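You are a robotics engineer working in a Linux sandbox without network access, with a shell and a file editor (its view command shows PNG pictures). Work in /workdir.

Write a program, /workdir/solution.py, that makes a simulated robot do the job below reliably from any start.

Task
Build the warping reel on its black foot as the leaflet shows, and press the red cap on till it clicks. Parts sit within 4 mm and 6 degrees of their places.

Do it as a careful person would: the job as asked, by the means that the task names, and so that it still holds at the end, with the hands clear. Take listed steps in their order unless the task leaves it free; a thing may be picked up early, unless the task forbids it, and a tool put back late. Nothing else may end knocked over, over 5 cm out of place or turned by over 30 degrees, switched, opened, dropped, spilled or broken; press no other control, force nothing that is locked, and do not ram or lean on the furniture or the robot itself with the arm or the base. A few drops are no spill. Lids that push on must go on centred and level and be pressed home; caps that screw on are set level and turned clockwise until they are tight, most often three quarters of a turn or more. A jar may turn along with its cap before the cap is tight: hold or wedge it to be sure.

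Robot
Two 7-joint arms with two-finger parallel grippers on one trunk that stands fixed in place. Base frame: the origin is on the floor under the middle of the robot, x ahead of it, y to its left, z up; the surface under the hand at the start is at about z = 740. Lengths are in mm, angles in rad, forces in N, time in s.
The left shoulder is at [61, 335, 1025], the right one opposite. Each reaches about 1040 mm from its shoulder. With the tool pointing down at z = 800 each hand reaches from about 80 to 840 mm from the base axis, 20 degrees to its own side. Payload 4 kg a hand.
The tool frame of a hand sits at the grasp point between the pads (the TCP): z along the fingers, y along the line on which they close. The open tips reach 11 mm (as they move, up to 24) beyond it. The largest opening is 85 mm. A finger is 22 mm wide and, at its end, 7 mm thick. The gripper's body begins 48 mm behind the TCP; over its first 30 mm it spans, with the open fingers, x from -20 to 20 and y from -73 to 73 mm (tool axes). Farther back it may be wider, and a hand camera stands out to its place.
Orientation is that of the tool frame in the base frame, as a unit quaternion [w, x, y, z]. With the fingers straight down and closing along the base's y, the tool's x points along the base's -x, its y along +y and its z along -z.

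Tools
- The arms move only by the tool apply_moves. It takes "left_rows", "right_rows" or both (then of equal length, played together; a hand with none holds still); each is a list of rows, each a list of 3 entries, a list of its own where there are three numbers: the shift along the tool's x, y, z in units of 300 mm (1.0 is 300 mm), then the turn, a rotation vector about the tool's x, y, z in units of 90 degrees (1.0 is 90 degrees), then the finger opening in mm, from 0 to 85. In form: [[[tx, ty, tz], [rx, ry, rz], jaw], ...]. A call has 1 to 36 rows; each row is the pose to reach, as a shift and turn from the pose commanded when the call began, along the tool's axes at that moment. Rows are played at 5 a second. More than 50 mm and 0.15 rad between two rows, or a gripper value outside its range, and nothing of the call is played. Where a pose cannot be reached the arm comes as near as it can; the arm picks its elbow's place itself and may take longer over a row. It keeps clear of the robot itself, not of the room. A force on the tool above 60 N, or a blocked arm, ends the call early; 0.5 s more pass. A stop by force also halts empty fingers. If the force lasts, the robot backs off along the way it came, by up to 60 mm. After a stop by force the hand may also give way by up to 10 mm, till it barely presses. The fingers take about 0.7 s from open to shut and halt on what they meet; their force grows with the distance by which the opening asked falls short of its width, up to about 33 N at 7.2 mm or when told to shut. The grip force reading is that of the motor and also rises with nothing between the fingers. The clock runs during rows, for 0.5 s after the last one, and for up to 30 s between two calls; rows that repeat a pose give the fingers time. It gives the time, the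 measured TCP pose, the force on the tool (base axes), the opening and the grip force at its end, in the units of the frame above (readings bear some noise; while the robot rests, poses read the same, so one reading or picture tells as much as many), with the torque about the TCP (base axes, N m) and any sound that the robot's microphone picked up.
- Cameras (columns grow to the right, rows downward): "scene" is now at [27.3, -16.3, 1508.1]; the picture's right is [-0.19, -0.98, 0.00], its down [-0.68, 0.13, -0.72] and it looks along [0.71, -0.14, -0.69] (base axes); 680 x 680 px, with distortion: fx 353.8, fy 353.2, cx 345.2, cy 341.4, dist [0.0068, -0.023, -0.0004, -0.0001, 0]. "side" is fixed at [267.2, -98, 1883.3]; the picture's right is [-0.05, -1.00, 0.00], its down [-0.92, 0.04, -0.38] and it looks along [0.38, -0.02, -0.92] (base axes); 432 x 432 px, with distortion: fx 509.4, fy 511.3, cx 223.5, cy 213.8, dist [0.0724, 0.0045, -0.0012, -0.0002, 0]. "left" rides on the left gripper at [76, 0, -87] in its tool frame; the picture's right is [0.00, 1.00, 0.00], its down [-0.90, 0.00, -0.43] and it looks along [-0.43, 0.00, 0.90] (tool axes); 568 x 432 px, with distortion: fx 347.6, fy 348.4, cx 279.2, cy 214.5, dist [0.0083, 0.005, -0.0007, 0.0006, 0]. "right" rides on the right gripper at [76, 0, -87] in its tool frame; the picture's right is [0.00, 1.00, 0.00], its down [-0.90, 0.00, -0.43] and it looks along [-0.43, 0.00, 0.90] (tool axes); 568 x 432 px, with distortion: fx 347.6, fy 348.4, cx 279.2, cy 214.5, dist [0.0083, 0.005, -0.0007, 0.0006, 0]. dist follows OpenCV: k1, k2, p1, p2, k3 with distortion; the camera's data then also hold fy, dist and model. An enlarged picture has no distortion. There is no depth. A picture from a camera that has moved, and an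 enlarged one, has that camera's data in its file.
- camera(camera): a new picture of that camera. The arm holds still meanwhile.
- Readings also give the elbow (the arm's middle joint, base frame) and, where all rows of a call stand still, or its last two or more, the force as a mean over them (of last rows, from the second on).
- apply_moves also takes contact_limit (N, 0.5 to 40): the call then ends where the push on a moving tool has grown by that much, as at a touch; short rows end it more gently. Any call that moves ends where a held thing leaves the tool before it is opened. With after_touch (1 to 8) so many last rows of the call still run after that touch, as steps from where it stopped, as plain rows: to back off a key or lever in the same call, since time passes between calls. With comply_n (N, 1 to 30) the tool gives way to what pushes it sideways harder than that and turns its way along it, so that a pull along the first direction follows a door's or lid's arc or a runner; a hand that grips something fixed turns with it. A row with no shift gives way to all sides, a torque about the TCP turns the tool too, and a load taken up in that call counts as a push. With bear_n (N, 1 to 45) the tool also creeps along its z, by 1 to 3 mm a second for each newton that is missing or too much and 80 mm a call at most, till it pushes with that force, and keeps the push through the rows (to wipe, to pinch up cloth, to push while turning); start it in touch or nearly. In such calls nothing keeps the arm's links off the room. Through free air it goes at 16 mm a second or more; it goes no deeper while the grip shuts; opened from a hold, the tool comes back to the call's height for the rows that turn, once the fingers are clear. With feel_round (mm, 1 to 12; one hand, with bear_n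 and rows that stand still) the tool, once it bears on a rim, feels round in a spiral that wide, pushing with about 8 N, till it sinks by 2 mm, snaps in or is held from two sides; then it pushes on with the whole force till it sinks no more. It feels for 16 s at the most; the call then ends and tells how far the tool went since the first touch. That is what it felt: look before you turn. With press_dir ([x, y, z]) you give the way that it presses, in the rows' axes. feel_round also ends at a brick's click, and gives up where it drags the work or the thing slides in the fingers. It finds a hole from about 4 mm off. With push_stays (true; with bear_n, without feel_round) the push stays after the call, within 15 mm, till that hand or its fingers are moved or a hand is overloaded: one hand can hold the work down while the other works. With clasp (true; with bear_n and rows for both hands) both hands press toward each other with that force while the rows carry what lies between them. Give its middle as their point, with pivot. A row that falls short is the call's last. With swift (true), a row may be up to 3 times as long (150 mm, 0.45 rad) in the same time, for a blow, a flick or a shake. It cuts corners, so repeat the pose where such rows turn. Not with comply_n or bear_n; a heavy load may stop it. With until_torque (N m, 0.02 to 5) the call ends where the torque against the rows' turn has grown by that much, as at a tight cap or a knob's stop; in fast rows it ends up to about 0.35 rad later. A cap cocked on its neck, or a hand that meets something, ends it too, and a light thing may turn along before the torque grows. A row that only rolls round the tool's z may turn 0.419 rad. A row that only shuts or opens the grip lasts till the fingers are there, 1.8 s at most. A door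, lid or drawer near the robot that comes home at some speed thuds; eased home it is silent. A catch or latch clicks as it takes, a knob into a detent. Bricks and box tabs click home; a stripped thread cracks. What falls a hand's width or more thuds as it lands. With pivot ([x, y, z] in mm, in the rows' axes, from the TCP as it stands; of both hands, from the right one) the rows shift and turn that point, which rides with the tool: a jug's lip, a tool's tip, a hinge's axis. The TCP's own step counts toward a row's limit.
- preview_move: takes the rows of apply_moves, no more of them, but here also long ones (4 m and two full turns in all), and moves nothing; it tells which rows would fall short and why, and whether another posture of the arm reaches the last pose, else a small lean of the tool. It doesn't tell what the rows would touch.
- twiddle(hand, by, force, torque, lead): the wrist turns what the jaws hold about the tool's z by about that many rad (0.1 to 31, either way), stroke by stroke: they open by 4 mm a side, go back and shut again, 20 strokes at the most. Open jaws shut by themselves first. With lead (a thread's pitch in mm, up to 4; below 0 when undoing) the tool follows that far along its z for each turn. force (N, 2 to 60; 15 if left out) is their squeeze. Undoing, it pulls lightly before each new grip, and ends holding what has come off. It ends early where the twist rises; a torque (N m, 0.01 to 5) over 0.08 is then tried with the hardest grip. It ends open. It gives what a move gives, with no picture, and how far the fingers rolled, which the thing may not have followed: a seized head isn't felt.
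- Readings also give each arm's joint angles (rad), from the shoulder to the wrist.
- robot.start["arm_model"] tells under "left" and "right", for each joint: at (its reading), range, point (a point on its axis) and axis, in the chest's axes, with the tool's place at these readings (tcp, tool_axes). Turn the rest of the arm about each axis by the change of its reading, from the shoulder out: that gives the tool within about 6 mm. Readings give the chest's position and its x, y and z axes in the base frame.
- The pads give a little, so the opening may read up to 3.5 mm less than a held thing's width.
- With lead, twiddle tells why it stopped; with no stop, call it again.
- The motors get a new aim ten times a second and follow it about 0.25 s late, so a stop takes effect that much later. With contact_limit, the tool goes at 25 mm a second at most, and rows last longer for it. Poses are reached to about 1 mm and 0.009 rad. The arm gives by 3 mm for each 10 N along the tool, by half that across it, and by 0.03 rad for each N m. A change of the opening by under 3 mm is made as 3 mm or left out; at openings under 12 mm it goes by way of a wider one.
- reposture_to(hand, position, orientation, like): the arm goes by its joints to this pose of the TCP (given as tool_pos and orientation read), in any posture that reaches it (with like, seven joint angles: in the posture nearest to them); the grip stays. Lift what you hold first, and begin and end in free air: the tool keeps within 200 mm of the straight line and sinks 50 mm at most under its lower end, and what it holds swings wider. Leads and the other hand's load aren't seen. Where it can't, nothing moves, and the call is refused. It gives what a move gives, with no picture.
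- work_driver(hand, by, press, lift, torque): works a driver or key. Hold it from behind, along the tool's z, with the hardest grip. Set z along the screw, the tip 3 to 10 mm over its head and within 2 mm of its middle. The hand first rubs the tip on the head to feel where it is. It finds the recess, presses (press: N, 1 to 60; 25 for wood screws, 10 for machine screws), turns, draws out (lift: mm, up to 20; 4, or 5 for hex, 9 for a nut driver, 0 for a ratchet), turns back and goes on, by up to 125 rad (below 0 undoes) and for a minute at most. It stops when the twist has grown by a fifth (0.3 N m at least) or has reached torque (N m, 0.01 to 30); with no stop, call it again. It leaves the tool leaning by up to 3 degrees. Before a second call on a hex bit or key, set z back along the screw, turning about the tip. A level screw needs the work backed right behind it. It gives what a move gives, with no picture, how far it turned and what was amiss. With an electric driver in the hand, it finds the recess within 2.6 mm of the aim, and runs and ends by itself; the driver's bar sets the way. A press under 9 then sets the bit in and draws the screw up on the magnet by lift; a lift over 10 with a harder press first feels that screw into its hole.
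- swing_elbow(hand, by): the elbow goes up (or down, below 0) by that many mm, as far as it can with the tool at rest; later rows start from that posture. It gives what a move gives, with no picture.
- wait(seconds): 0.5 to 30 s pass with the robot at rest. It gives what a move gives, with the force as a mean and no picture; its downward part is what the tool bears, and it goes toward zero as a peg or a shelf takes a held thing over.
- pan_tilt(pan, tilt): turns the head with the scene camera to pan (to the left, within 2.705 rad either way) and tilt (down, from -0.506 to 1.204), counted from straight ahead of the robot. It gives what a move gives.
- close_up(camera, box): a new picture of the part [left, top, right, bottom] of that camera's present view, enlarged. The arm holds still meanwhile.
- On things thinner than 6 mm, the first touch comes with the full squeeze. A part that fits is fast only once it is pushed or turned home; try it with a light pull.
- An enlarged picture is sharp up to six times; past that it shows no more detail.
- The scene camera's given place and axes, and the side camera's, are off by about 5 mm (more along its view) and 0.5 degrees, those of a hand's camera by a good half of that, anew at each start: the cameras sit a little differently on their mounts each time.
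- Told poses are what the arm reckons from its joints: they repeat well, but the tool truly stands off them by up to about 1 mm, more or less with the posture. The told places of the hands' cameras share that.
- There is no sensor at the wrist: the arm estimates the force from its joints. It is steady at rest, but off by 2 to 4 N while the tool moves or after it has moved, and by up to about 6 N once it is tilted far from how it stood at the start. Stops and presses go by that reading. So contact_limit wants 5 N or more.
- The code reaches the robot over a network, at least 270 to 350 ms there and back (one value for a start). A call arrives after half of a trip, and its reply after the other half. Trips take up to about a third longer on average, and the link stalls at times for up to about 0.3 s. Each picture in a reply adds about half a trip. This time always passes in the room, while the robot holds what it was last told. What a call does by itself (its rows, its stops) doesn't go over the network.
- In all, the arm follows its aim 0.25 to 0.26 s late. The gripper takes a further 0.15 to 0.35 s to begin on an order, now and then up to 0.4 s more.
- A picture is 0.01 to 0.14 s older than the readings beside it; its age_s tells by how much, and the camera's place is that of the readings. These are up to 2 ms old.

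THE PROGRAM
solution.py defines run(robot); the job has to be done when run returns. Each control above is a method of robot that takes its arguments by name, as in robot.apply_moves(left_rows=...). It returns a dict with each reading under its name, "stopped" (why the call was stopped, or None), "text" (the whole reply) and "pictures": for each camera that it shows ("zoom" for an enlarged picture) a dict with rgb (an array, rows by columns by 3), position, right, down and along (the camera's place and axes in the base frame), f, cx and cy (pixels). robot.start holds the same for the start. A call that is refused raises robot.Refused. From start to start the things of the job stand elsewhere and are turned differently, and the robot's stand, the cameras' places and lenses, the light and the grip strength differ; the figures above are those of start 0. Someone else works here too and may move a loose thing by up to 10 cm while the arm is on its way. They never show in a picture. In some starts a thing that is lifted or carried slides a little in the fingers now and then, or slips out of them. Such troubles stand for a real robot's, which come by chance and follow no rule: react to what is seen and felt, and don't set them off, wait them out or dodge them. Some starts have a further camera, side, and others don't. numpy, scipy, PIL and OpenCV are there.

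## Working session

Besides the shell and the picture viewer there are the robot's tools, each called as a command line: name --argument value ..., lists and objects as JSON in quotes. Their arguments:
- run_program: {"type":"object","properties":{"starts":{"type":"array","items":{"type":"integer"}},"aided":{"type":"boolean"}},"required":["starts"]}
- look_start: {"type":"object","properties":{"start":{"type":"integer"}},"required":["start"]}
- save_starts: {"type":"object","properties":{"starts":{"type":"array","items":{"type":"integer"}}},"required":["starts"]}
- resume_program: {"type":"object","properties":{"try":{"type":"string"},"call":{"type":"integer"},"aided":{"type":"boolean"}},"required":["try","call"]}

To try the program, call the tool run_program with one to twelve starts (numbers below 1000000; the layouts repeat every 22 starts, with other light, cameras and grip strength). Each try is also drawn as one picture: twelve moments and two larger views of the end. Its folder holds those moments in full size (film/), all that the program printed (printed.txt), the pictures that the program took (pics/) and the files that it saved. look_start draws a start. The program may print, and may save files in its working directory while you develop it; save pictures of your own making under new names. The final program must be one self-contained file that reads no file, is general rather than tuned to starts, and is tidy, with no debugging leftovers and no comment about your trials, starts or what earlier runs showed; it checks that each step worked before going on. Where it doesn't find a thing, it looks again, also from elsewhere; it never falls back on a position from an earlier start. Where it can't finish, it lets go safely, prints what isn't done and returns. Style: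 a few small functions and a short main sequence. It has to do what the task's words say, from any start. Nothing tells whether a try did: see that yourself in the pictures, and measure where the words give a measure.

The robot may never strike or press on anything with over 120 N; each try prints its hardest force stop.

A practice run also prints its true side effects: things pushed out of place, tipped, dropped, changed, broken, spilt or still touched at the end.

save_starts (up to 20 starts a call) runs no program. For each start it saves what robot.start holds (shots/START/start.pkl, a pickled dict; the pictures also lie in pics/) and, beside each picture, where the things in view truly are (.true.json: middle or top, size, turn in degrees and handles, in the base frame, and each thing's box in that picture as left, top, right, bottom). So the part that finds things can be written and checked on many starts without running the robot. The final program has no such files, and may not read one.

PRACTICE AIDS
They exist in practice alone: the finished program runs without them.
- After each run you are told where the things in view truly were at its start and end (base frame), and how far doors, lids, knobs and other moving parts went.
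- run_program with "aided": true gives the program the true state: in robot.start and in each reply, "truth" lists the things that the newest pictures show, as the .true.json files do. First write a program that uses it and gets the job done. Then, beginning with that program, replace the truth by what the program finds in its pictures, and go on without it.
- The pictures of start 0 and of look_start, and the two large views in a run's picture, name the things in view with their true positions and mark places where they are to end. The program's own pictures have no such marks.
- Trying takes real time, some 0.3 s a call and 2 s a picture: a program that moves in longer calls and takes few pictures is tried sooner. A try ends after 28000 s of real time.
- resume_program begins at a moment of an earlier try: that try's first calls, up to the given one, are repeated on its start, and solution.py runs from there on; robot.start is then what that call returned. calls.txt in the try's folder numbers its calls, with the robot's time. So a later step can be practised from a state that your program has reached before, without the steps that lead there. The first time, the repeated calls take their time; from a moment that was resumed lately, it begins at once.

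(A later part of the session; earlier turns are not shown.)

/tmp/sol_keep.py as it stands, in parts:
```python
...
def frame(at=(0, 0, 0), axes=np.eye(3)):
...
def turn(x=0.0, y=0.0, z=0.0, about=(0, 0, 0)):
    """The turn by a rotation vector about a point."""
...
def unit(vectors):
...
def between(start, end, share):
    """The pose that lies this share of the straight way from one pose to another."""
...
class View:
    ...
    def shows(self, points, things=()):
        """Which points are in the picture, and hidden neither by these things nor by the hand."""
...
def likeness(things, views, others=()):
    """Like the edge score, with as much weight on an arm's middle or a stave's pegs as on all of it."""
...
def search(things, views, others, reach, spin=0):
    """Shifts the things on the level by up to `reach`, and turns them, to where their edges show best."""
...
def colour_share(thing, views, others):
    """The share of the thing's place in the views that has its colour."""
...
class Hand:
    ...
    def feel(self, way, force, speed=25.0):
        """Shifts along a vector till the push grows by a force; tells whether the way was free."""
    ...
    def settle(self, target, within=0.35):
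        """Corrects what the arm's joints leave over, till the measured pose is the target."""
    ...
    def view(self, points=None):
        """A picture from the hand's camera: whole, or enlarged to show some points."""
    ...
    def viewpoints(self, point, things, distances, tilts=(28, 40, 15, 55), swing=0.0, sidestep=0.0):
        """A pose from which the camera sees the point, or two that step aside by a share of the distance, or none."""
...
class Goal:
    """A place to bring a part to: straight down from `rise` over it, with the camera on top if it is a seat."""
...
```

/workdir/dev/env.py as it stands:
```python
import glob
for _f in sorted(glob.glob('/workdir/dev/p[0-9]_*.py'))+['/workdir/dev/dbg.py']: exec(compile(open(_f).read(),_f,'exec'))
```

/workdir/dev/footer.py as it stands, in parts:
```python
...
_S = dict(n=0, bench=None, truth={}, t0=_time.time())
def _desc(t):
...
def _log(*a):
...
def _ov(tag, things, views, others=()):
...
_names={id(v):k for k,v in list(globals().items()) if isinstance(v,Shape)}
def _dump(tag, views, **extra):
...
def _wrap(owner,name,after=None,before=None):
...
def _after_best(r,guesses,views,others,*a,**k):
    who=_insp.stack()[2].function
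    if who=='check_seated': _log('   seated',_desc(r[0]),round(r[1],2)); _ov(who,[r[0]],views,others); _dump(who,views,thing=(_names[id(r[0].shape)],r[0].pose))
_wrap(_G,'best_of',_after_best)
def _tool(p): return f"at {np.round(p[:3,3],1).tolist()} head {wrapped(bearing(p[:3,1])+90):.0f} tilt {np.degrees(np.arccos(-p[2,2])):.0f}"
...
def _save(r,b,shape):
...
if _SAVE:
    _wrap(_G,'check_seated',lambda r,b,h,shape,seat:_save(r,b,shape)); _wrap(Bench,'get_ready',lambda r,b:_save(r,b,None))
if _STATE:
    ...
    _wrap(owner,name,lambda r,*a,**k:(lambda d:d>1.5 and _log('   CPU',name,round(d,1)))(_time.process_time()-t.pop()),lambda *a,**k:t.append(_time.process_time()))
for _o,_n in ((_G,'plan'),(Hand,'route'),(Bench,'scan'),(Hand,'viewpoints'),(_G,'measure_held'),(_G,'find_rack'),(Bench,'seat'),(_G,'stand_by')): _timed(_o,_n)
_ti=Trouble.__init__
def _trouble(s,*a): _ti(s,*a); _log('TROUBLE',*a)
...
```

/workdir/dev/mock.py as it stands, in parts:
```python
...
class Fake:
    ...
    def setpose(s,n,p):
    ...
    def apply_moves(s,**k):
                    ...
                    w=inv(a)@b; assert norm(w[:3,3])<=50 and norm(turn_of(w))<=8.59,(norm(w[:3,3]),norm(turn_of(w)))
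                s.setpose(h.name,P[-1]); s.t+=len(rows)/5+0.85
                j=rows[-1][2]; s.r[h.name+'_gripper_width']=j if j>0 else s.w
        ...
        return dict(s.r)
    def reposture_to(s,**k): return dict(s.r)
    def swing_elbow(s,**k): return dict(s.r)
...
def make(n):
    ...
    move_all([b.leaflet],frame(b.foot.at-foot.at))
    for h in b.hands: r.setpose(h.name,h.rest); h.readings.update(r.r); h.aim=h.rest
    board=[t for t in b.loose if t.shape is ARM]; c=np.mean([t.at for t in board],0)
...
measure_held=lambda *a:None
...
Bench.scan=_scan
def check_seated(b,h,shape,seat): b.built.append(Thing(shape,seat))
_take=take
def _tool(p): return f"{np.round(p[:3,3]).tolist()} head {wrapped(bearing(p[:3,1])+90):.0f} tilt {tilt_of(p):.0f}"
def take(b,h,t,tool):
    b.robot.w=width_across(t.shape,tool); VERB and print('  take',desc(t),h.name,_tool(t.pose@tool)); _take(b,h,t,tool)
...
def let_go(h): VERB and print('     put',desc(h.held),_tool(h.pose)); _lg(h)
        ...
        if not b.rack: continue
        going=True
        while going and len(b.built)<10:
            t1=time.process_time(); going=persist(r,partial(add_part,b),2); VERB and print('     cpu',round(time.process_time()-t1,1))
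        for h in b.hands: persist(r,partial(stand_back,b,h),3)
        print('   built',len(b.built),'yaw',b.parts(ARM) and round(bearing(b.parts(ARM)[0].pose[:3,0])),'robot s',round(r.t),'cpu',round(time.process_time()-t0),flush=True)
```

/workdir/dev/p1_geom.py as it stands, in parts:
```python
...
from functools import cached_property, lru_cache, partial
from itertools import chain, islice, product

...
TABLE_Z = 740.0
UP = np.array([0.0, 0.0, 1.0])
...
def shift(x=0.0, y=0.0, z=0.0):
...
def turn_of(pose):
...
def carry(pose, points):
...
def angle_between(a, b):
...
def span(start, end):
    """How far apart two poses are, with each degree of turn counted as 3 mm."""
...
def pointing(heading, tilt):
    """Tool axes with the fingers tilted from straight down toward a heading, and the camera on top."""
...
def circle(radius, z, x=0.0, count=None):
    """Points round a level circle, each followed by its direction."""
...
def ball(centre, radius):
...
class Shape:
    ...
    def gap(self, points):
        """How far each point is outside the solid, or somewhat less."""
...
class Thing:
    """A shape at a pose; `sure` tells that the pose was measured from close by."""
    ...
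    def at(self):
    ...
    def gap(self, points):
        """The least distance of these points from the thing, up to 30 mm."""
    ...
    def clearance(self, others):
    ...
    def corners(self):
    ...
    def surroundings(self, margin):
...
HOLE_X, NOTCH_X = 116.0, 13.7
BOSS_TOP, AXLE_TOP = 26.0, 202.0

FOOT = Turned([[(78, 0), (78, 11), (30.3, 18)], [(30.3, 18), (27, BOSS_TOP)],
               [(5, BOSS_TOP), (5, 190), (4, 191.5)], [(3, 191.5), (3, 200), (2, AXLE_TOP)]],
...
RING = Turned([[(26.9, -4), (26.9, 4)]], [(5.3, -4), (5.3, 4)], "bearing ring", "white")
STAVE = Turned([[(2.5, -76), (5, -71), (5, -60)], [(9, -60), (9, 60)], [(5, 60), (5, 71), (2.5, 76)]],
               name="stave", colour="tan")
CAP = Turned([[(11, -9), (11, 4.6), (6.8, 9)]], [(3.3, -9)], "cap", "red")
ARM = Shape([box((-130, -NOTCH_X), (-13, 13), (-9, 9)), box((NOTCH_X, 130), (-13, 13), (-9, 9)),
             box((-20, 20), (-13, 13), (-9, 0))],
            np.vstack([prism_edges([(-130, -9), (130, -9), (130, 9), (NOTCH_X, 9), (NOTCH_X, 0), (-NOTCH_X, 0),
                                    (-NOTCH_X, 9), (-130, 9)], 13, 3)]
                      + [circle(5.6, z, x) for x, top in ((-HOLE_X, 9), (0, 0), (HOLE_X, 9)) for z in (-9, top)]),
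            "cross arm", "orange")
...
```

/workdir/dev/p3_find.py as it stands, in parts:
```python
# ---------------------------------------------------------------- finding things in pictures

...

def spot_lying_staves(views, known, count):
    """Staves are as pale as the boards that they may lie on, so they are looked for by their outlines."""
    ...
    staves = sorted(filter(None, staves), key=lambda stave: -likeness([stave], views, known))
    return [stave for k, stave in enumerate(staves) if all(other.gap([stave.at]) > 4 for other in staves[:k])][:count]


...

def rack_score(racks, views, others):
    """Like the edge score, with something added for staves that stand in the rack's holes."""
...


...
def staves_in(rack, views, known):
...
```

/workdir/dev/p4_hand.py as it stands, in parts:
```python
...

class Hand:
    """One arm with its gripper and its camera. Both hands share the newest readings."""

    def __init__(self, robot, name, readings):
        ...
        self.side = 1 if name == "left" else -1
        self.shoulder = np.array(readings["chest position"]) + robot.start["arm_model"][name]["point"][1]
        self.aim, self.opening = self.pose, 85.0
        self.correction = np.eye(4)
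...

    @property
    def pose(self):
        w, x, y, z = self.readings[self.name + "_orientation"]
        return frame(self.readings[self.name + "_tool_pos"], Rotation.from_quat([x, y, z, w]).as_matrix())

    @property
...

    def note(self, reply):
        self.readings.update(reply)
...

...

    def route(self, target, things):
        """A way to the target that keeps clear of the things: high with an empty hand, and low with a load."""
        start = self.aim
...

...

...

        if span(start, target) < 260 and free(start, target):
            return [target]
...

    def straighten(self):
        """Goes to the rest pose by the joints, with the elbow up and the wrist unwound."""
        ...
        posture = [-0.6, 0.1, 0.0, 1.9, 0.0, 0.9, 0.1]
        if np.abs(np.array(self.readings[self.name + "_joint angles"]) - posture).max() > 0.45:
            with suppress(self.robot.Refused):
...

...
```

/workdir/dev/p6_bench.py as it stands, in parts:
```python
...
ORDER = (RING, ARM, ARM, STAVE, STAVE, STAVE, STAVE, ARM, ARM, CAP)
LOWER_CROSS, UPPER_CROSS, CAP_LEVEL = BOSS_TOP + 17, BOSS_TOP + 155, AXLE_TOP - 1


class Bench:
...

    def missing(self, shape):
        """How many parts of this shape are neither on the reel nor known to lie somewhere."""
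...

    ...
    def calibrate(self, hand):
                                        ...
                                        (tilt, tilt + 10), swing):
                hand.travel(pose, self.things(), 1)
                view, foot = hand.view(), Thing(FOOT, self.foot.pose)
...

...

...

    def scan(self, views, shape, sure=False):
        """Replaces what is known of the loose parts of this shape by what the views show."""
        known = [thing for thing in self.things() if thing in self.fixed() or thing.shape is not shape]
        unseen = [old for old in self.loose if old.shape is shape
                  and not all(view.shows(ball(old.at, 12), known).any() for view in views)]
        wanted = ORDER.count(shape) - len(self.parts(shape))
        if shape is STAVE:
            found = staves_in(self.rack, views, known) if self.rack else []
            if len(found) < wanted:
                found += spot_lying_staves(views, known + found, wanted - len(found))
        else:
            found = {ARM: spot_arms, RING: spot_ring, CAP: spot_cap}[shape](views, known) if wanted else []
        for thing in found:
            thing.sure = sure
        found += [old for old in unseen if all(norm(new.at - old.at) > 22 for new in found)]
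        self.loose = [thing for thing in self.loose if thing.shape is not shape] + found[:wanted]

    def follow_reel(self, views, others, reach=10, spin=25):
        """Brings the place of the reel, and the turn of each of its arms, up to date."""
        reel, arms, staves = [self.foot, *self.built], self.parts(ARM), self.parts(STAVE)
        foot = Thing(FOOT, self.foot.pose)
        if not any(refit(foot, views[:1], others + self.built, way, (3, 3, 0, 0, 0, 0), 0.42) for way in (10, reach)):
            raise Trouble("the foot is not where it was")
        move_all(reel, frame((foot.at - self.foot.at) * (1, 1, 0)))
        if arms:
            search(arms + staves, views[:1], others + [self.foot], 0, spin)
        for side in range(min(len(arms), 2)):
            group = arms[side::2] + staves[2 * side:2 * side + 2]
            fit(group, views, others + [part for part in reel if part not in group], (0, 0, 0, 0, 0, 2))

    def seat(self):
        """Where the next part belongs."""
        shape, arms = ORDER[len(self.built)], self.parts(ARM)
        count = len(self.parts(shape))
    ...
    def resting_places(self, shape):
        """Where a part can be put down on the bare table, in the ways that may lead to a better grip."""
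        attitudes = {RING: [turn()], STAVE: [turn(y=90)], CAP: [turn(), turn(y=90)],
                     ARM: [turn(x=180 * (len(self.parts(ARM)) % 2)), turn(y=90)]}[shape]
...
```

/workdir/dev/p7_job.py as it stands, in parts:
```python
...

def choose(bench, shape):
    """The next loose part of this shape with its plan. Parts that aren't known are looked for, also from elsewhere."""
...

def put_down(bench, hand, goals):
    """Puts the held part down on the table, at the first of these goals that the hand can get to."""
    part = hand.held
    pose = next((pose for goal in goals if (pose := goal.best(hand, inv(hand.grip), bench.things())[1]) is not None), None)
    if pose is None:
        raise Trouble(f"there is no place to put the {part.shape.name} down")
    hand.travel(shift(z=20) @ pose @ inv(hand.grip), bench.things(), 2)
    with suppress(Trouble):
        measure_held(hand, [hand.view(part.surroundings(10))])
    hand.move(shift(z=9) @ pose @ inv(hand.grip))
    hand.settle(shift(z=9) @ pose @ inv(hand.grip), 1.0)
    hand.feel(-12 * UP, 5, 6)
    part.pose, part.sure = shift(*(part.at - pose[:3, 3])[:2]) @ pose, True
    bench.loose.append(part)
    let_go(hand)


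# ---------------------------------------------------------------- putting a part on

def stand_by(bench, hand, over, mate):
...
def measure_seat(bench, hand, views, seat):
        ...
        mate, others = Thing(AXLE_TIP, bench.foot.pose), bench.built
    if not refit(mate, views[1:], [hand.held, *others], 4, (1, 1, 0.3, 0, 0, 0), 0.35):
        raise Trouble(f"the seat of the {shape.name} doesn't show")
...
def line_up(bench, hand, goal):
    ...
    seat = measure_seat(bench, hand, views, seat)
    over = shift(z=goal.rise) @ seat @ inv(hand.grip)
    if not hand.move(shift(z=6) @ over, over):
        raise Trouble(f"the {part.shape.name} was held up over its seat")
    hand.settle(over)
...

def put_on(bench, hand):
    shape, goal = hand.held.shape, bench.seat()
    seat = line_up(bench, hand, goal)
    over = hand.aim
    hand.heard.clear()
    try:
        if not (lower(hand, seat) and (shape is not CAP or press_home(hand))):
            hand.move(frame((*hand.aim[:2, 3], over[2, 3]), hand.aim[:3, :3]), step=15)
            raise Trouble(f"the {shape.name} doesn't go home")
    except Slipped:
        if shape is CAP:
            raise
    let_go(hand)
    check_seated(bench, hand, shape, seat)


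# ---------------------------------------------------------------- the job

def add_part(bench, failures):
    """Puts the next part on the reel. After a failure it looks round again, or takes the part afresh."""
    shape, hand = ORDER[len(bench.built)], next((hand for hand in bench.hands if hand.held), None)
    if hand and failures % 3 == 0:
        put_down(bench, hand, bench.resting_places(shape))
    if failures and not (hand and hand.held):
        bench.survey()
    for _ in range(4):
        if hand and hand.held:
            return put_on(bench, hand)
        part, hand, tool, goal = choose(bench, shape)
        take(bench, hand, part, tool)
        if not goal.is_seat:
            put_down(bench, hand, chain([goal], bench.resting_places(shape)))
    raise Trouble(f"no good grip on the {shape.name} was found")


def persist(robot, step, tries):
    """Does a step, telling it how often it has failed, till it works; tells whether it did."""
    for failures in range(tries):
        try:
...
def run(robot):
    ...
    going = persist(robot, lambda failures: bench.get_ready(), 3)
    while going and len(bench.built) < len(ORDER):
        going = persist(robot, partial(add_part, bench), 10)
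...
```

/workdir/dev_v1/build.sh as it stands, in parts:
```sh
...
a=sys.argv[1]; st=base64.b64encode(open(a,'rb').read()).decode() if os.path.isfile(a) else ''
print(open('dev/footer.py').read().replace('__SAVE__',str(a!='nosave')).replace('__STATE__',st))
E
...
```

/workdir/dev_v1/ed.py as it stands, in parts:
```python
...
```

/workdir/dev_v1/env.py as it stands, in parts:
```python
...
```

```bash
cd /workdir; cat > /tmp/ik.py <<'E'
exec(open('/workdir/dev/env.py').read())
log,st=pickle.load(open('runs/012_start12/log.pkl','rb'))
M=st['arm_model']['left']; P=np.array(M['point'])+st['chest position']; A=unit(np.array(M['axis'])); q0=np.array(M['at']); tool0=frame(np.array(M['tcp'])+st['chest position'],Rotation.from_matrix(np.array(M['tool_axes']).T).as_matrix()); RG=np.array(M['range'])
def fk(q):
    Rs=Rotation.from_rotvec(A*(q-q0)[:,None]).as_matrix(); T=np.eye(4); pts=[];ax=[]
    for R,p,a in zip(Rs,P,A):
        pts.append(T[:3,:3]@p+T[:3,3]); ax.append(T[:3,:3]@a); T=T@frame(p-R@p,R)
    return T@tool0,np.array(pts),np.array(ax)
def follow(q,poses,W=np.ones(7),damp=1e-4,L=300.,sub=1,it=6,pull=0,home=None):
    q=q.copy()
    for p in poses:
        for _ in range(it):
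            T,pts,ax=fk(q); J=np.vstack([np.cross(ax,T[:3,3]-pts).T/L,ax.T])
            e=np.r_[(p[:3,3]-T[:3,3])/L,Rotation.from_matrix(p[:3,:3]@T[:3,:3].T).as_rotvec()]
            Ji=(W[:,None]*J.T)@inv((J*W)@J.T+damp*np.eye(6)); dq=Ji@e
            if pull: dq+=(np.eye(7)-Ji@J)@(pull*(home-q))
            q=np.clip(q+dq*min(1,0.3/np.abs(dq).max()),RG[:,0],RG[:,1])
    return q
def pose_of(r):
    w,x,y,z=r['left_orientation']; return frame(r['left_tool_pos'],Rotation.from_quat([x,y,z,w]).as_matrix())
cases=[]; prev=st
for n,k,r in log:
    if n=='apply_moves':
        a=pose_of(prev); cases.append((np.array(prev['left_joint angles']),[a@frame(np.array(x[0])*300,turn(*np.array(x[1])*90)[:3,:3]) for x in k['left_rows']],np.array(r['left_joint angles']),a))
    prev=r
def fine(a,poses,n): return [between(x,y,(i+1)/n) for x,y in zip([a]+poses,poses) for i in range(n)]
if __name__=='__main__':
  for kw,n in ((dict(),1),(dict(),4),(dict(damp=0.01),1),(dict(damp=0.003,L=1000.),1)):
    print(kw,n)
    for q,poses,q1,a in cases:
        p=follow(q,fine(a,poses,n),**kw); print('   ',np.round(p-q1,2),round(np.abs(p-q1).max(),2))
E
python3 /tmp/ik.py
```

```text
{} 1
    [ 0.   -0.03  0.05  0.   -0.03 -0.03  0.03] 0.05
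    [-0.03  0.   -0.03  0.    0.   -0.    0.  ] 0.03
    [ 0.    0.    0.   -0.   -0.03 -0.    0.03] 0.03
    [-0.03  0.   -0.06  0.    0.03 -0.03 -0.01] 0.06
    [ 0.23 -0.1   0.38  0.   -0.28  0.06  0.22] 0.38
    [-0.01  0.16 -0.17 -0.15 -0.1  -0.08 -0.01] 0.17
    [ 0.18  0.22 -0.23  0.    0.14 -0.34 -0.15] 0.34
    [-0.08  0.01 -0.12 -0.    0.06  0.01 -0.05] 0.12
    [ 0.04  0.    0.05  0.   -0.03 -0.01  0.03] 0.05
    [ 0.05  0.09  0.13 -0.    0.15 -0.05 -0.17] 0.17
    [-0.05 -0.02 -0.08 -0.    0.04  0.03 -0.02] 0.08
    [-0.08  0.12  0.2  -0.21 -0.02 -0.23  0.01] 0.23
    [ 0.   -0.   -0.    0.    0.    0.01  0.  ] 0.01
    [ 0.04  0.17  0.19  0.   -0.07 -0.23 -0.05] 0.23
    [-0.08 -0.07 -0.15 -0.01  0.2   0.09 -0.18] 0.2
    [ 0.13 -0.    0.19  0.01 -0.09 -0.    0.08] 0.19
    [ 0.01 -0.01  0.    0.01  0.   -0.01  0.  ] 0.01
{} 4
    [ 0.   -0.03  0.04  0.   -0.03 -0.02  0.03] 0.04
    [-0.03  0.   -0.03  0.    0.   -0.    0.  ] 0.03
    [ 0.01  0.    0.01 -0.   -0.02 -0.    0.02] 0.02
    [-0.08  0.01 -0.13 -0.    0.07 -0.06 -0.02] 0.13
    [ 0.22 -0.1   0.37  0.   -0.27  0.06  0.21] 0.37
    [ 0.16  0.21 -0.44 -0.14  0.05 -0.31 -0.01] 0.44
    [ 0.18  0.21 -0.23  0.    0.14 -0.34 -0.15] 0.34
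    [-0.08  0.01 -0.11 -0.    0.05  0.01 -0.04] 0.11
    [ 0.05  0.    0.05  0.   -0.04 -0.01  0.04] 0.05
    [ 0.04  0.06  0.1  -0.    0.11 -0.03 -0.13] 0.13
    [-0. -0. -0. -0.  0. -0. -0.] 0.0
    [-0.11  0.16  0.28 -0.21 -0.1  -0.3   0.01] 0.3
    [0. 0. 0. 0. 0. 0. 0.] 0.0
    [ 0.04  0.18  0.2   0.   -0.07 -0.25 -0.06] 0.25
    [-0.06 -0.05 -0.1  -0.01  0.15  0.06 -0.13] 0.15
    [ 0.15  0.    0.22  0.01 -0.1  -0.    0.09] 0.22
    [ 0.01 -0.01  0.01  0.01  0.   -0.01  0.  ] 0.01
{'damp': 0.01} 1
    [ 0.   -0.03  0.05  0.   -0.03 -0.03  0.03] 0.05
    [-0.03  0.   -0.03  0.    0.   -0.    0.  ] 0.03
    [ 0.05 -0.    0.05 -0.    0.03 -0.   -0.03] 0.05
    [-0.11  0.01 -0.18 -0.    0.09 -0.09 -0.03] 0.18
    [ 0.23 -0.1   0.38  0.   -0.28  0.06  0.22] 0.38
    [-0.02  0.16 -0.16 -0.14 -0.1  -0.07 -0.01] 0.16
    [ 0.18  0.22 -0.23  0.    0.14 -0.34 -0.15] 0.34
    [-0.08  0.01 -0.12 -0.    0.06  0.01 -0.05] 0.12
    [ 0.05  0.    0.06  0.   -0.04 -0.01  0.04] 0.06
    [ 0.04  0.05  0.08 -0.    0.1  -0.03 -0.11] 0.11
    [-0.03 -0.01 -0.04 -0.    0.02  0.01 -0.01] 0.04
    [-0.08  0.12  0.2  -0.2  -0.02 -0.23  0.01] 0.23
    [ 0.   -0.   -0.    0.    0.    0.01  0.  ] 0.01
    [ 0.04  0.17  0.19  0.   -0.07 -0.23 -0.05] 0.23
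    [-0.06 -0.06 -0.12 -0.01  0.16  0.07 -0.14] 0.16
    [ 0.14 -0.    0.2   0.01 -0.09 -0.    0.08] 0.2
    [ 0.01 -0.01  0.    0.01  0.   -0.01  0.  ] 0.01
{'damp': 0.003, 'L': 1000.0} 1
    [ 0.   -0.03  0.05  0.   -0.03 -0.03  0.03] 0.05
    [-0.03  0.   -0.03  0.    0.   -0.    0.  ] 0.03
    [ 0.04 -0.    0.05 -0.    0.03 -0.   -0.03] 0.05
    [-0.11  0.02 -0.19 -0.    0.1  -0.09 -0.03] 0.19
    [ 0.23 -0.1   0.38  0.   -0.28  0.06  0.22] 0.38
    [-0.01  0.16 -0.16 -0.13 -0.1  -0.07 -0.01] 0.16
    [ 0.18  0.22 -0.23  0.    0.14 -0.34 -0.15] 0.34
    [-0.08  0.01 -0.12 -0.    0.06  0.01 -0.05] 0.12
    [ 0.05  0.    0.05  0.   -0.04 -0.01  0.04] 0.05
    [ 0.04  0.07  0.1  -0.    0.12 -0.04 -0.14] 0.14
    [-0.03 -0.01 -0.04 -0.    0.02  0.01 -0.01] 0.04
    [-0.08  0.12  0.2  -0.19 -0.02 -0.23  0.01] 0.23
    [ 0.   -0.   -0.    0.    0.    0.01  0.  ] 0.01
    [ 0.04  0.17  0.19  0.   -0.07 -0.23 -0.05] 0.23
    [-0.06 -0.06 -0.12 -0.01  0.16  0.07 -0.14] 0.16
    [ 0.14 -0.    0.2   0.01 -0.09 -0.    0.08] 0.2
    [ 0.01 -0.01  0.    0.01  0.   -0.01  0.  ] 0.01
```

```bash
cd /workdir/dev; python3 - <<'E'
exec(open('ed.py').read())
sub('p4_hand.py','''class Hand:
''','''class Linkage:
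    """The joints of an arm. It follows rows with the least turn of its joints, so its posture can be foreseen."""

    def __init__(self, model, chest):
        self.zero, self.ends = np.array(model["at"]), np.array(model["range"])
        self.points, self.axes = carry(chest, model["point"]), unit(np.array(model["axis"])) @ chest[:3, :3].T
        self.tool = chest @ frame(model["tcp"], np.transpose(model["tool_axes"]))

    def place(self, joints):
        """The tool's pose, and a point on each joint's axis with its direction."""
        turns = Rotation.from_rotvec(self.axes * (joints - self.zero)[:, None]).as_matrix()
        links = np.array(list(accumulate(map(lambda point, axes: frame(point - axes @ point, axes),
                                             self.points, turns), np.matmul)))
        points, axes = (np.einsum("kij,kj->ki", links[:, :3, :3], own) for own in (self.points, self.axes))
        return links[-1] @ self.tool, points + links[:, :3, 3], axes

    def leeway(self, joints, poses):
        """At each of these poses, how far (in rad) the joints are from their ends and the elbow from hanging low."""
        joints, leeway = np.array(joints), []
        for pose in poses:
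            for _ in range(2):
                tool, points, axes = self.place(joints)
                miss = np.r_[(pose - tool)[:3, 3] / 300, np.radians(turn_of(pose @ inv(tool)))]
                slope = np.hstack([np.cross(axes, tool[:3, 3] - points) / 300, axes])
                joints += slope @ np.linalg.solve(slope.T @ slope + 0.003 * np.eye(6), miss)
            upper_arm, reach = points[[3, 5]] - points[1]
            droop = np.radians(angle_between(np.cross(reach, upper_arm), np.cross(reach, UP)))
            room = np.minimum(joints - self.ends[:, 0], self.ends[:, 1] - joints) * (1, 1, 1, 5, 1, 3, 1)
            leeway.append(min(room.min(), 1.6 - droop))
        return np.array(leeway)


class Hand:
''')
sub('p1_geom.py','from itertools import chain, islice, product','from itertools import accumulate, chain, islice, product')
sub('p4_hand.py','''        self.shoulder = np.array(readings["chest position"]) + robot.start["arm_model"][name]["point"][1]
''','''        chest = frame(readings["chest position"], np.transpose(readings["chest axes"]))
        self.linkage = Linkage(robot.start["arm_model"][name], chest)
        self.shoulder = self.linkage.points[1]
''')
sub('p4_hand.py','''    def note(self, reply):''','''    @property
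    def joints(self):
        return np.array(self.readings[self.name + "_joint angles"])

    def note(self, reply):''')
sub('p4_hand.py','np.abs(np.array(self.readings[self.name + "_joint angles"]) - posture)','np.abs(self.joints - posture)')
sub('p4_hand.py','''    def route(self, target, things):
        """A way to the target that keeps clear''','''    def ways(self, target, things):
        """The ways to the target that keep clear''')
block('p4_hand.py','        if span(start, target) < 260 and free','    def straighten','''        def upright(pose, height):
            return self.at_height(frame(pose[:3, 3]) @ pointing(self.outward(pose[:3, 3]), 12), height)

        if span(start, target) < 260 and free(start, target):
            yield [target]
        for height in (55, 90, 130, 175, 220, 270) if self.held else (225, 270, 180, 130):
            for leave, arrive in product(islice(exits(start, height), 2), islice(exits(target, height), 2)):
                a, b = leave[-1], arrive[-1]
                vias = [], [upright(between(a, b, 0.5), height)], [upright(a, height), upright(b, height)]
                yield from (leave[1:] + via + arrive[::-1] for via in vias if free(a, *via, b))

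    def ease(self, poses):
        """The least leeway of the arm on a way, less what it lacks at the start, or else that at the end."""
        steps = [between(a, b, share) for a, b in zip([self.aim, *poses], poses)
                 for share in np.linspace(0, 1, 2 + int(span(a, b) / 20))]
        leeway = self.linkage.leeway(self.joints, steps)
        return min(leeway.min() + max(0.5 - leeway[0], 0), leeway[-1])

    def travel(self, target, things, onward=(), pause=0):
        """Goes to the target by a way that leaves the arm in a good posture, also for the poses that follow."""
        best, most = None, -np.inf
        for way in islice(self.ways(target, things), 15):
            ease = self.ease([*way, *onward])
            best, most = (way, ease) if ease > most + 0.05 else (best, most)
            if most > 0.45:
                break
        if best is None:
            raise Trouble(f"there is no free way for the {self.name} hand")
        if not self.move(*best, step=32 if self.held else 48, pause=pause):
            raise Trouble(f"the {self.name} hand was held up on its way")

''')
sub('p6_bench.py','hand.travel(pose, self.things(), 1)','hand.travel(pose, self.things(), pause=1)')
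sub('footer.py',"(Hand,'route')","(Hand,'travel')")
E
grep -n "travel(" p*.py
```

```text
p4_hand.py:211:    def travel(self, target, things, onward=(), pause=0):
p4_hand.py:236:            self.travel(self.rest, things)
p6_bench.py:74:                hand.travel(pose, self.things(), pause=1)
p6_bench.py:115:                hand.travel(pose, self.things())
p7_job.py:50:    hand.travel(shift(z=hover) @ thing.pose @ tool, bench.things())
p7_job.py:114:    hand.travel(shift(z=20) @ pose @ inv(hand.grip), bench.things(), 2)
p7_job.py:160:    hand.travel(stand_by(bench, hand, shift(z=goal.rise) @ seat @ inv(hand.grip), mate), bench.things(), 2)
```

```bash
cd /workdir/dev; python3 - <<'E'
exec(open('ed.py').read())
sub('p3_find.py','''def rack_score(''','''def spot_on_seat(shape, seat, views, known):
    """The part that sits on this seat. An arm may instead rest higher on the axle, or have sunk to the lower cross."""
    def doubles(arm):
        return any(other.shape is ARM and abs(arm.at[2] - other.at[2]) < 12
                   and abs(arm.pose[:3, 0] @ other.pose[:3, 0]) > 0.5 for other in known)

    levels = {seat[2, 3], seat[2, 3] + 17, TABLE_Z + LOWER_CROSS + 18} if shape is ARM else [seat[2, 3]]
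    guesses = [Thing(shape, shift(z=level - seat[2, 3]) @ seat) for level in levels]
    if shape is STAVE:
        guesses += [Thing(shape, turn(*3 * lean, about=seat[:3, 3] - 69 * UP) @ seat) for lean in circle(1, 0, 0, 6)[:, :3]]
    for guess in guesses if shape is ARM else ():
        search([guess], views, known, 0, 90)
    part, score = best_of(guesses, views, known, (2, 2, 4, 2, 2, 3 * (shape is ARM)), 4,
                          lambda parts, *seen: 0 if shape is ARM and doubles(parts[0]) else likeness(parts, *seen))
    return [part] if score > 0.52 and colour_share(part, views, known) > 0.4 else []


def rack_score(''')
sub('p6_bench.py','''LOWER_CROSS, UPPER_CROSS, CAP_LEVEL = BOSS_TOP + 17, BOSS_TOP + 155, AXLE_TOP - 1
''','')
sub('p1_geom.py','''BOSS_TOP, AXLE_TOP = 26.0, 202.0
''','''BOSS_TOP, AXLE_TOP = 26.0, 202.0
LOWER_CROSS, UPPER_CROSS, CAP_LEVEL = BOSS_TOP + 17, BOSS_TOP + 155, AXLE_TOP - 1
''')
block('p6_bench.py','    def scan(','    def follow_reel','''    def scan(self, views, shape, sure=False):
        """Replaces what is known of the loose parts of this shape by what the views show."""
        found = self.check_seat(views, sure) if shape is self.next_shape() and shape is not CAP else []
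        known = [thing for thing in self.things() if thing in self.fixed() or thing.shape is not shape]
        unseen = [old for old in self.loose if old.shape is shape
                  and not all(view.shows(ball(old.at, 12), known).any() for view in views)]
        wanted = ORDER.count(shape) - len(self.parts(shape))
        if shape is STAVE and self.rack:
            found += staves_in(self.rack, views, known + found)
        if len(found) < wanted:
            spot = {ARM: spot_arms, RING: spot_ring, CAP: spot_cap, STAVE: spot_lying_staves}[shape]
            found += spot(views, known + found)
        for thing in found:
            thing.sure = sure
        found += [old for old in unseen if all(norm(new.at - old.at) > 22 for new in found + self.parts(shape))]
        self.loose = [thing for thing in self.loose if thing.shape is not shape] + found[:wanted]

    def check_seat(self, views, sure, seat=None):
        """Looks for the next part at its seat. If it surely sits right it counts to the reel, and else it is given."""
        shape, seat = self.next_shape(), self.seat().pose if seat is None else seat
        found = spot_on_seat(shape, seat, views, self.fixed())
        for part in found if sure else ():
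            spin = turn_of(inv(seat) @ part.pose)[2] * (shape is ARM)
            if (abs(part.at[2] - seat[2, 3]) < 7 and angle_between(part.pose[:3, 2], seat[:3, 2]) < 7
                    and (abs(spin) < 20 or not self.parts(ARM))):
                self.built.append(Thing(shape, seat @ turn(z=spin)))
                return []
        return found

''')
sub('p6_bench.py','''    def missing(self''','''    def next_shape(self):
        return ORDER[len(self.built)] if len(self.built) < len(ORDER) else None

    def missing(self''')
sub('p6_bench.py','shape, arms = ORDER[len(self.built)], self.parts(ARM)','shape, arms = self.next_shape(), self.parts(ARM)')
sub('p3_find.py','def spot_lying_staves(views, known, count):','def spot_lying_staves(views, known):')
sub('p3_find.py','for other in staves[:k])][:count]','for other in staves[:k])]')
sub('p6_bench.py','''        """Where a part can be put down on the bare table, in the ways that may lead to a better grip."""
''','''        """Where a part can be put down: in the rack, or on the bare table in ways that may lead to a better grip."""
        for hole in RACK_HOLES if shape is STAVE and self.rack else ():
            if Thing(STAVE, self.rack.pose @ shift(*hole)).clearance(self.things(but=self.rack)) > 15:
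                yield Goal(shape, self.rack.pose @ shift(*hole), 25, False)
''')
sub('p7_job.py','hand.travel(shift(z=hover) @ thing.pose @ tool, bench.things())','hand.travel(shift(z=hover) @ thing.pose @ tool, bench.things(), [thing.pose @ tool])')
block('p7_job.py','def put_down','# ------','''def put_down(bench, hand, goals):
    """Puts the held part down at the first of these goals that the hand can get to."""
    part = hand.held
    poses = (goal.best(hand, inv(hand.grip), bench.things())[1] for goal in goals)
    pose = next((pose for pose in poses if pose is not None), None)
    if pose is None:
        raise Trouble(f"there is no place to put the {part.shape.name} down")
    hand.travel(shift(z=25) @ pose @ inv(hand.grip), bench.things(), [pose @ inv(hand.grip)], pause=2)
    with suppress(Trouble):
        measure_held(hand, [hand.view(part.surroundings(10))])
    hand.move(shift(z=22) @ pose @ inv(hand.grip))
    hand.settle(shift(z=22) @ pose @ inv(hand.grip), 0.6)
    hand.feel(-24 * UP, 6, 7)
    part.pose, part.sure = shift(*(part.at - pose[:3, 3])[:2]) @ pose, True
    bench.loose.append(part)
    let_go(hand)


''')
sub('p7_job.py','''    hand.travel(stand_by(bench, hand, shift(z=goal.rise) @ seat @ inv(hand.grip), mate), bench.things(), 2)
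''','''    over = shift(z=goal.rise) @ seat @ inv(hand.grip)
    hand.travel(stand_by(bench, hand, over, mate), bench.things(), [over, seat @ inv(hand.grip)], pause=2)
''')
sub('p7_job.py','4, (1, 1, 0.3, 0, 0, 0), 0.35)','6, (1, 1, 2 if shape is STAVE else 0.3, 0, 0, 0), 0.35)')
block('p7_job.py','def check_seated','# ------','''def put_on(bench, hand):
    """Puts the held part on its seat, lets go, and checks that it is there: the cap by its click, the rest by sight."""
    shape, count = hand.held.shape, len(bench.built)
    seat = line_up(bench, hand, bench.seat())
    over = hand.aim
    hand.heard.clear()
    if not (lower(hand, seat) and (shape is not CAP or press_home(hand))):
        hand.move(frame((*hand.aim[:2, 3], over[2, 3]), hand.aim[:3, :3]), step=15)
        raise Trouble(f"the {shape.name} doesn't go home")
    let_go(hand)
    if shape is CAP:
        bench.built.append(Thing(shape, seat))
    else:
        bench.loose += bench.check_seat([hand.view(Thing(shape, seat).surroundings(18))], True, seat)
    if len(bench.built) == count:
        raise Trouble(f"the {shape.name} doesn't sit right")


''')
block('p7_job.py','def choose','def take','''def choose(bench):
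    """The loose part to go on next, with its plan; None if it turns out to be on its seat.

    Parts that aren't known are looked for, also from elsewhere.
    """
    def rank(part):
        ready = abs(part.pose[2, 2] - seat.pose[2, 2]) < 0.3 or shape is not ARM
        return part.clearance([bench.foot, *bench.built]) > 25, not ready, norm((part.at - bench.foot.at)[:2])

    shape, seat, count, hopeless = bench.next_shape(), bench.seat(), len(bench.built), []
    looks = chain([bench.survey], (partial(bench.inspect, np.array([x, bench.foot.at[1] + y, TABLE_Z]), shape, False)
                                   for y in (-250, 0, -500, 250, 500) for x in (780, 560)))
    while len(bench.built) == count:
        parts = [part for part in bench.loose if part.shape is shape and part not in hopeless]
        part = min(parts, key=rank, default=None)
        if part is None:
            look = bench.missing(shape) and next(looks, None)
            if not look:
                raise Trouble(f"there is no {shape.name} that can be taken")
            look()
        elif not part.sure:
            in_rack = shape is STAVE and bench.rack and bench.rack.gap(part.corners()) < -5
            bench.inspect(carry(bench.rack.pose, (39, 0, 70)) if in_rack else part.at, shape, True)
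            bench.loose = [other for other in bench.loose if other is not part]
        else:
            for steps in (1, 2, 3):
                if move := plan(bench, part, steps, bench.things(but=part)):
                    return part, *move
            hopeless.append(part)
    return None


''')
block('p7_job.py','def add_part','def persist','''def add_part(bench, failures):
    """Puts the next part on the reel. After a failure it looks round again, or takes the part afresh."""
    shape, hand = bench.next_shape(), next((hand for hand in bench.hands if hand.held), None)
    if hand and failures % 3 == 0:
        put_down(bench, hand, bench.resting_places(shape))
    if failures and not (hand and hand.held):
        bench.survey()
    for _ in range(4):
        if hand and hand.held:
            return put_on(bench, hand)
        if not (choice := choose(bench)):
            return None
        part, hand, tool, goal = choice
        take(bench, hand, part, tool)
        if not goal.is_seat:
            put_down(bench, hand, chain([goal], bench.resting_places(shape)))
    raise Trouble(f"no good grip on the {shape.name} was found")


''')
sub('p7_job.py','while going and len(bench.built) < len(ORDER):','while going and bench.next_shape():')
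sub('footer.py',"""    if who=='check_seated': _log('   seated',_desc(r[0]),round(r[1],2)); _ov(who,[r[0]],views,others); _dump(who,views,thing=(_names[id(r[0].shape)],r[0].pose))
""","""    if who=='spot_on_seat':
        _log('   seated?',_desc(r[0]),round(r[1],2),round(colour_share(r[0],views,others),2))
        if _insp.stack()[4].function=='put_on': _ov('seated',[r[0]],views,others); _dump('seated',views,thing=(_names[id(r[0].shape)],r[0].pose))
""")
sub('footer.py',"_wrap(_G,'check_seated',lambda r,b,h,shape,seat:_save(r,b,shape));","_wrap(_G,'put_on',lambda r,b,h:h.held or _save(r,b,None));")
sub('footer.py',"_ti=Trouble","""_ea=Hand.ease
def _ease(h,poses): e=_ea(h,poses); _S.setdefault('ease',[]).append(round(float(e),2)); return e
Hand.ease=_ease
def _after_travel(r,h,*a,**k):
    e=_S.pop('ease',[]); now=h.linkage.leeway(h.joints,[h.pose])[0]
    if len(e)>1 or now<0.4 or min(e,default=0)<0.45: _log('   travel',h.name,e,'now',round(now,2),h.joints.tolist())
_wrap(Hand,'travel',_after_travel)
_ti=Trouble""")
s=open('mock.py').read()
s=s.replace("def check_seated(b,h,shape,seat): b.built.append(Thing(shape,seat))","Bench.check_seat=lambda b,v,sure,seat:b.built.append(Thing(b.next_shape(),seat)) or []")
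s=s.replace("                s.setpose(h.name,P[-1]);","                s.follow(h,P); s.setpose(h.name,P[-1]);")
s=s.replace("    def reposture_to(s,**k): return dict(s.r)","""    def follow(s,h,P,q=None):
        q=np.array(h.joints if q is None else q); L=h.linkage
        for a,b in zip(P,P[1:]):
            for pose in [between(a,b,k/3) for k in (1,2,3,3)]:
                tool,points,axes=L.place(q); miss=np.r_[(pose-tool)[:3,3]/300,np.radians(turn_of(pose@inv(tool)))]
                J=np.hstack([np.cross(axes,tool[:3,3]-points)/300,axes]); q+=J@np.linalg.solve(J.T@J+0.001*np.eye(6),miss)
            s.least=min(s.least,L.leeway(q,[b])[0])
        s.r[h.name+'_joint angles']=q.round(3).tolist()
    least=9
    def reposture_to(s,hand,like,**k):
        h=getattr(s.bench,hand); s.t+=3; s.follow(h,[h.rest]*4,like); return dict(s.r)""")
s=s.replace("for h in b.hands: r.setpose(h.name,h.rest); h.readings.update(r.r); h.aim=h.rest","for h in b.hands: r.setpose(h.name,h.rest); r.reposture_to(h.name,[-0.6,0.1,0,1.9,0,0.9,0.1]); h.readings.update(r.r); h.aim=h.rest")
s=s.replace("        going=True\n","""        going=True
        for h in b.hands:
            b.bring_in(h)
            for swing, tilt, distance in ((0, 45, 300), (45, 58, 230), (0, 28, 290), (-45, 58, 230)):
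                for pose in h.viewpoints(b.foot.at + 80 * UP, b.things(), (distance, distance + 40), (tilt, tilt + 10), swing): h.travel(pose,b.things())
        print('     calib least',round(r.least,2),round(r.t)); r.least=9
""")
s=s.replace("VERB and print('     cpu',round(time.process_time()-t1,1))","VERB and print('     cpu',round(time.process_time()-t1,1),'least',round(r.least,2)); r.least=9")
open('mock.py','w').write(s)
E
cd ..; export OMP_NUM_THREADS=1 OPENBLAS_NUM_THREADS=1; (python3 dev/mock.py 0 1 2 3 4 5 7 8 -v > /tmp/mock1.txt 2>&1 &  python3 dev/mock.py 9 11 12 13 14 16 17 19 -v > /tmp/mock2.txt 2>&1; wait); cat /tmp/mock[12].txt | grep -v "take \|put " | awk '/least/ && !/calib/ {printf "%s ", $NF; next} {print}'
```

```text
start 0 foot [ 694. -137.] [4, 4, 1, 1] True
     calib least 0.6 53
0.82 0.48 0.55 1.16 1.41 1.28 1.28 0.87 0.9 1.0    built 10 yaw -80 robot s 429 cpu 17
start 1 foot [621. -50.] [4, 4, 1, 1] True
     calib least 0.52 49
0.42 0.68 -0.73 -0.74 1.4 1.36 1.42 0.84 0.86 1.14    built 10 yaw -75 robot s 427 cpu 28
start 2 foot [ 649. -177.] [4, 4, 1, 1] True
     calib least 0.58 53
0.78 0.47 0.54 1.19 1.4 1.41 1.24 0.95 0.92 0.92    built 10 yaw 95 robot s 419 cpu 15
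start 3 foot [695.  -2.] [4, 4, 1, 1] True
     calib least 0.5 49
0.97 0.69 0.75 1.17 1.35 1.12 1.2 0.8 0.83 0.94    built 10 yaw -75 robot s 426 cpu 20
start 4 foot [668.  32.] [4, 4, 1, 1] True
     calib least 0.47 49
1.03 0.55 0.62 1.3 1.24 1.14 1.22 0.84 0.86 0.87    built 10 yaw -70 robot s 424 cpu 17
start 5 foot [671. -93.] [4, 4, 1, 1] True
     calib least 0.58 49
0.61 0.47 0.55 1.08 1.41 1.29 1.38 0.59 0.71 1.19    built 10 yaw -65 robot s 425 cpu 17
start 7 foot [634.  35.] [4, 4, 1, 1] True
     calib least 0.44 54
0.39 0.76 0.82 0.9 1.33 1.22 1.31 0.99 0.6 -0.19    built 10 yaw 105 robot s 441 cpu 29
start 8 foot [688.  30.] [4, 4, 1, 1] True
     calib least 0.47 49
1.03 0.71 0.79 1.12 1.43 1.19 1.28 1.15 0.97 0.86    built 10 yaw -50 robot s 419 cpu 14
start 9 foot [673.  16.] [4, 4, 1, 1] True
     calib least 0.51 43
0.36 0.74 0.81 1.01 1.37 1.16 1.24 1.15 0.89 0.16    built 10 yaw -55 robot s 419 cpu 21
start 11 foot [661.  52.] [4, 4, 1, 1] True
     calib least 0.51 56
0.84 0.84 0.9 0.9 1.33 1.12 1.2 0.95 0.62 0.61    built 10 yaw -70 robot s 436 cpu 19
start 12 foot [545. -25.] [4, 4, 1, 1] True
     calib least 0.49 54
0.49 0.64 -0.54 -0.56 1.26 1.27 1.28 0.83 0.49 0.5    built 10 yaw -80 robot s 444 cpu 39
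start 13 foot [635. -22.] [4, 4, 1, 1] True
     calib least 0.49 49
0.36 0.85 0.91 1.19 1.36 1.3 1.39 0.64 0.67 0.37    built 10 yaw -75 robot s 431 cpu 30
start 14 foot [ 692. -118.] [4, 4, 1, 1] True
     calib least 0.58 52
0.32 0.47 0.55 1.2 1.25 1.25 1.32 0.91 0.94 0.95    built 10 yaw -80 robot s 433 cpu 24
start 16 foot [ 581. -207.] [4, 4, 1, 1] True
     calib least 0.36 54
there is no place from which to see the seat of the bearing ring
there is no place from which to see the seat of the bearing ring
0.43    built 0 yaw [] robot s 104 cpu 5
start 17 foot [683. -86.] [4, 4, 1, 1] True
     calib least 0.57 49
0.56 0.93 0.17 1.06 1.45 1.24 1.33 0.95 0.99 1.0    built 10 yaw -60 robot s 414 cpu 18
start 19 foot [686. -42.] [4, 4, 1, 1] True
     calib least 0.62 43
0.23 0.16 0.63 1.03 1.41 1.19 1.28 1.01 0.65 0.65    built 10 yaw 125 robot s 420 cpu 21
```

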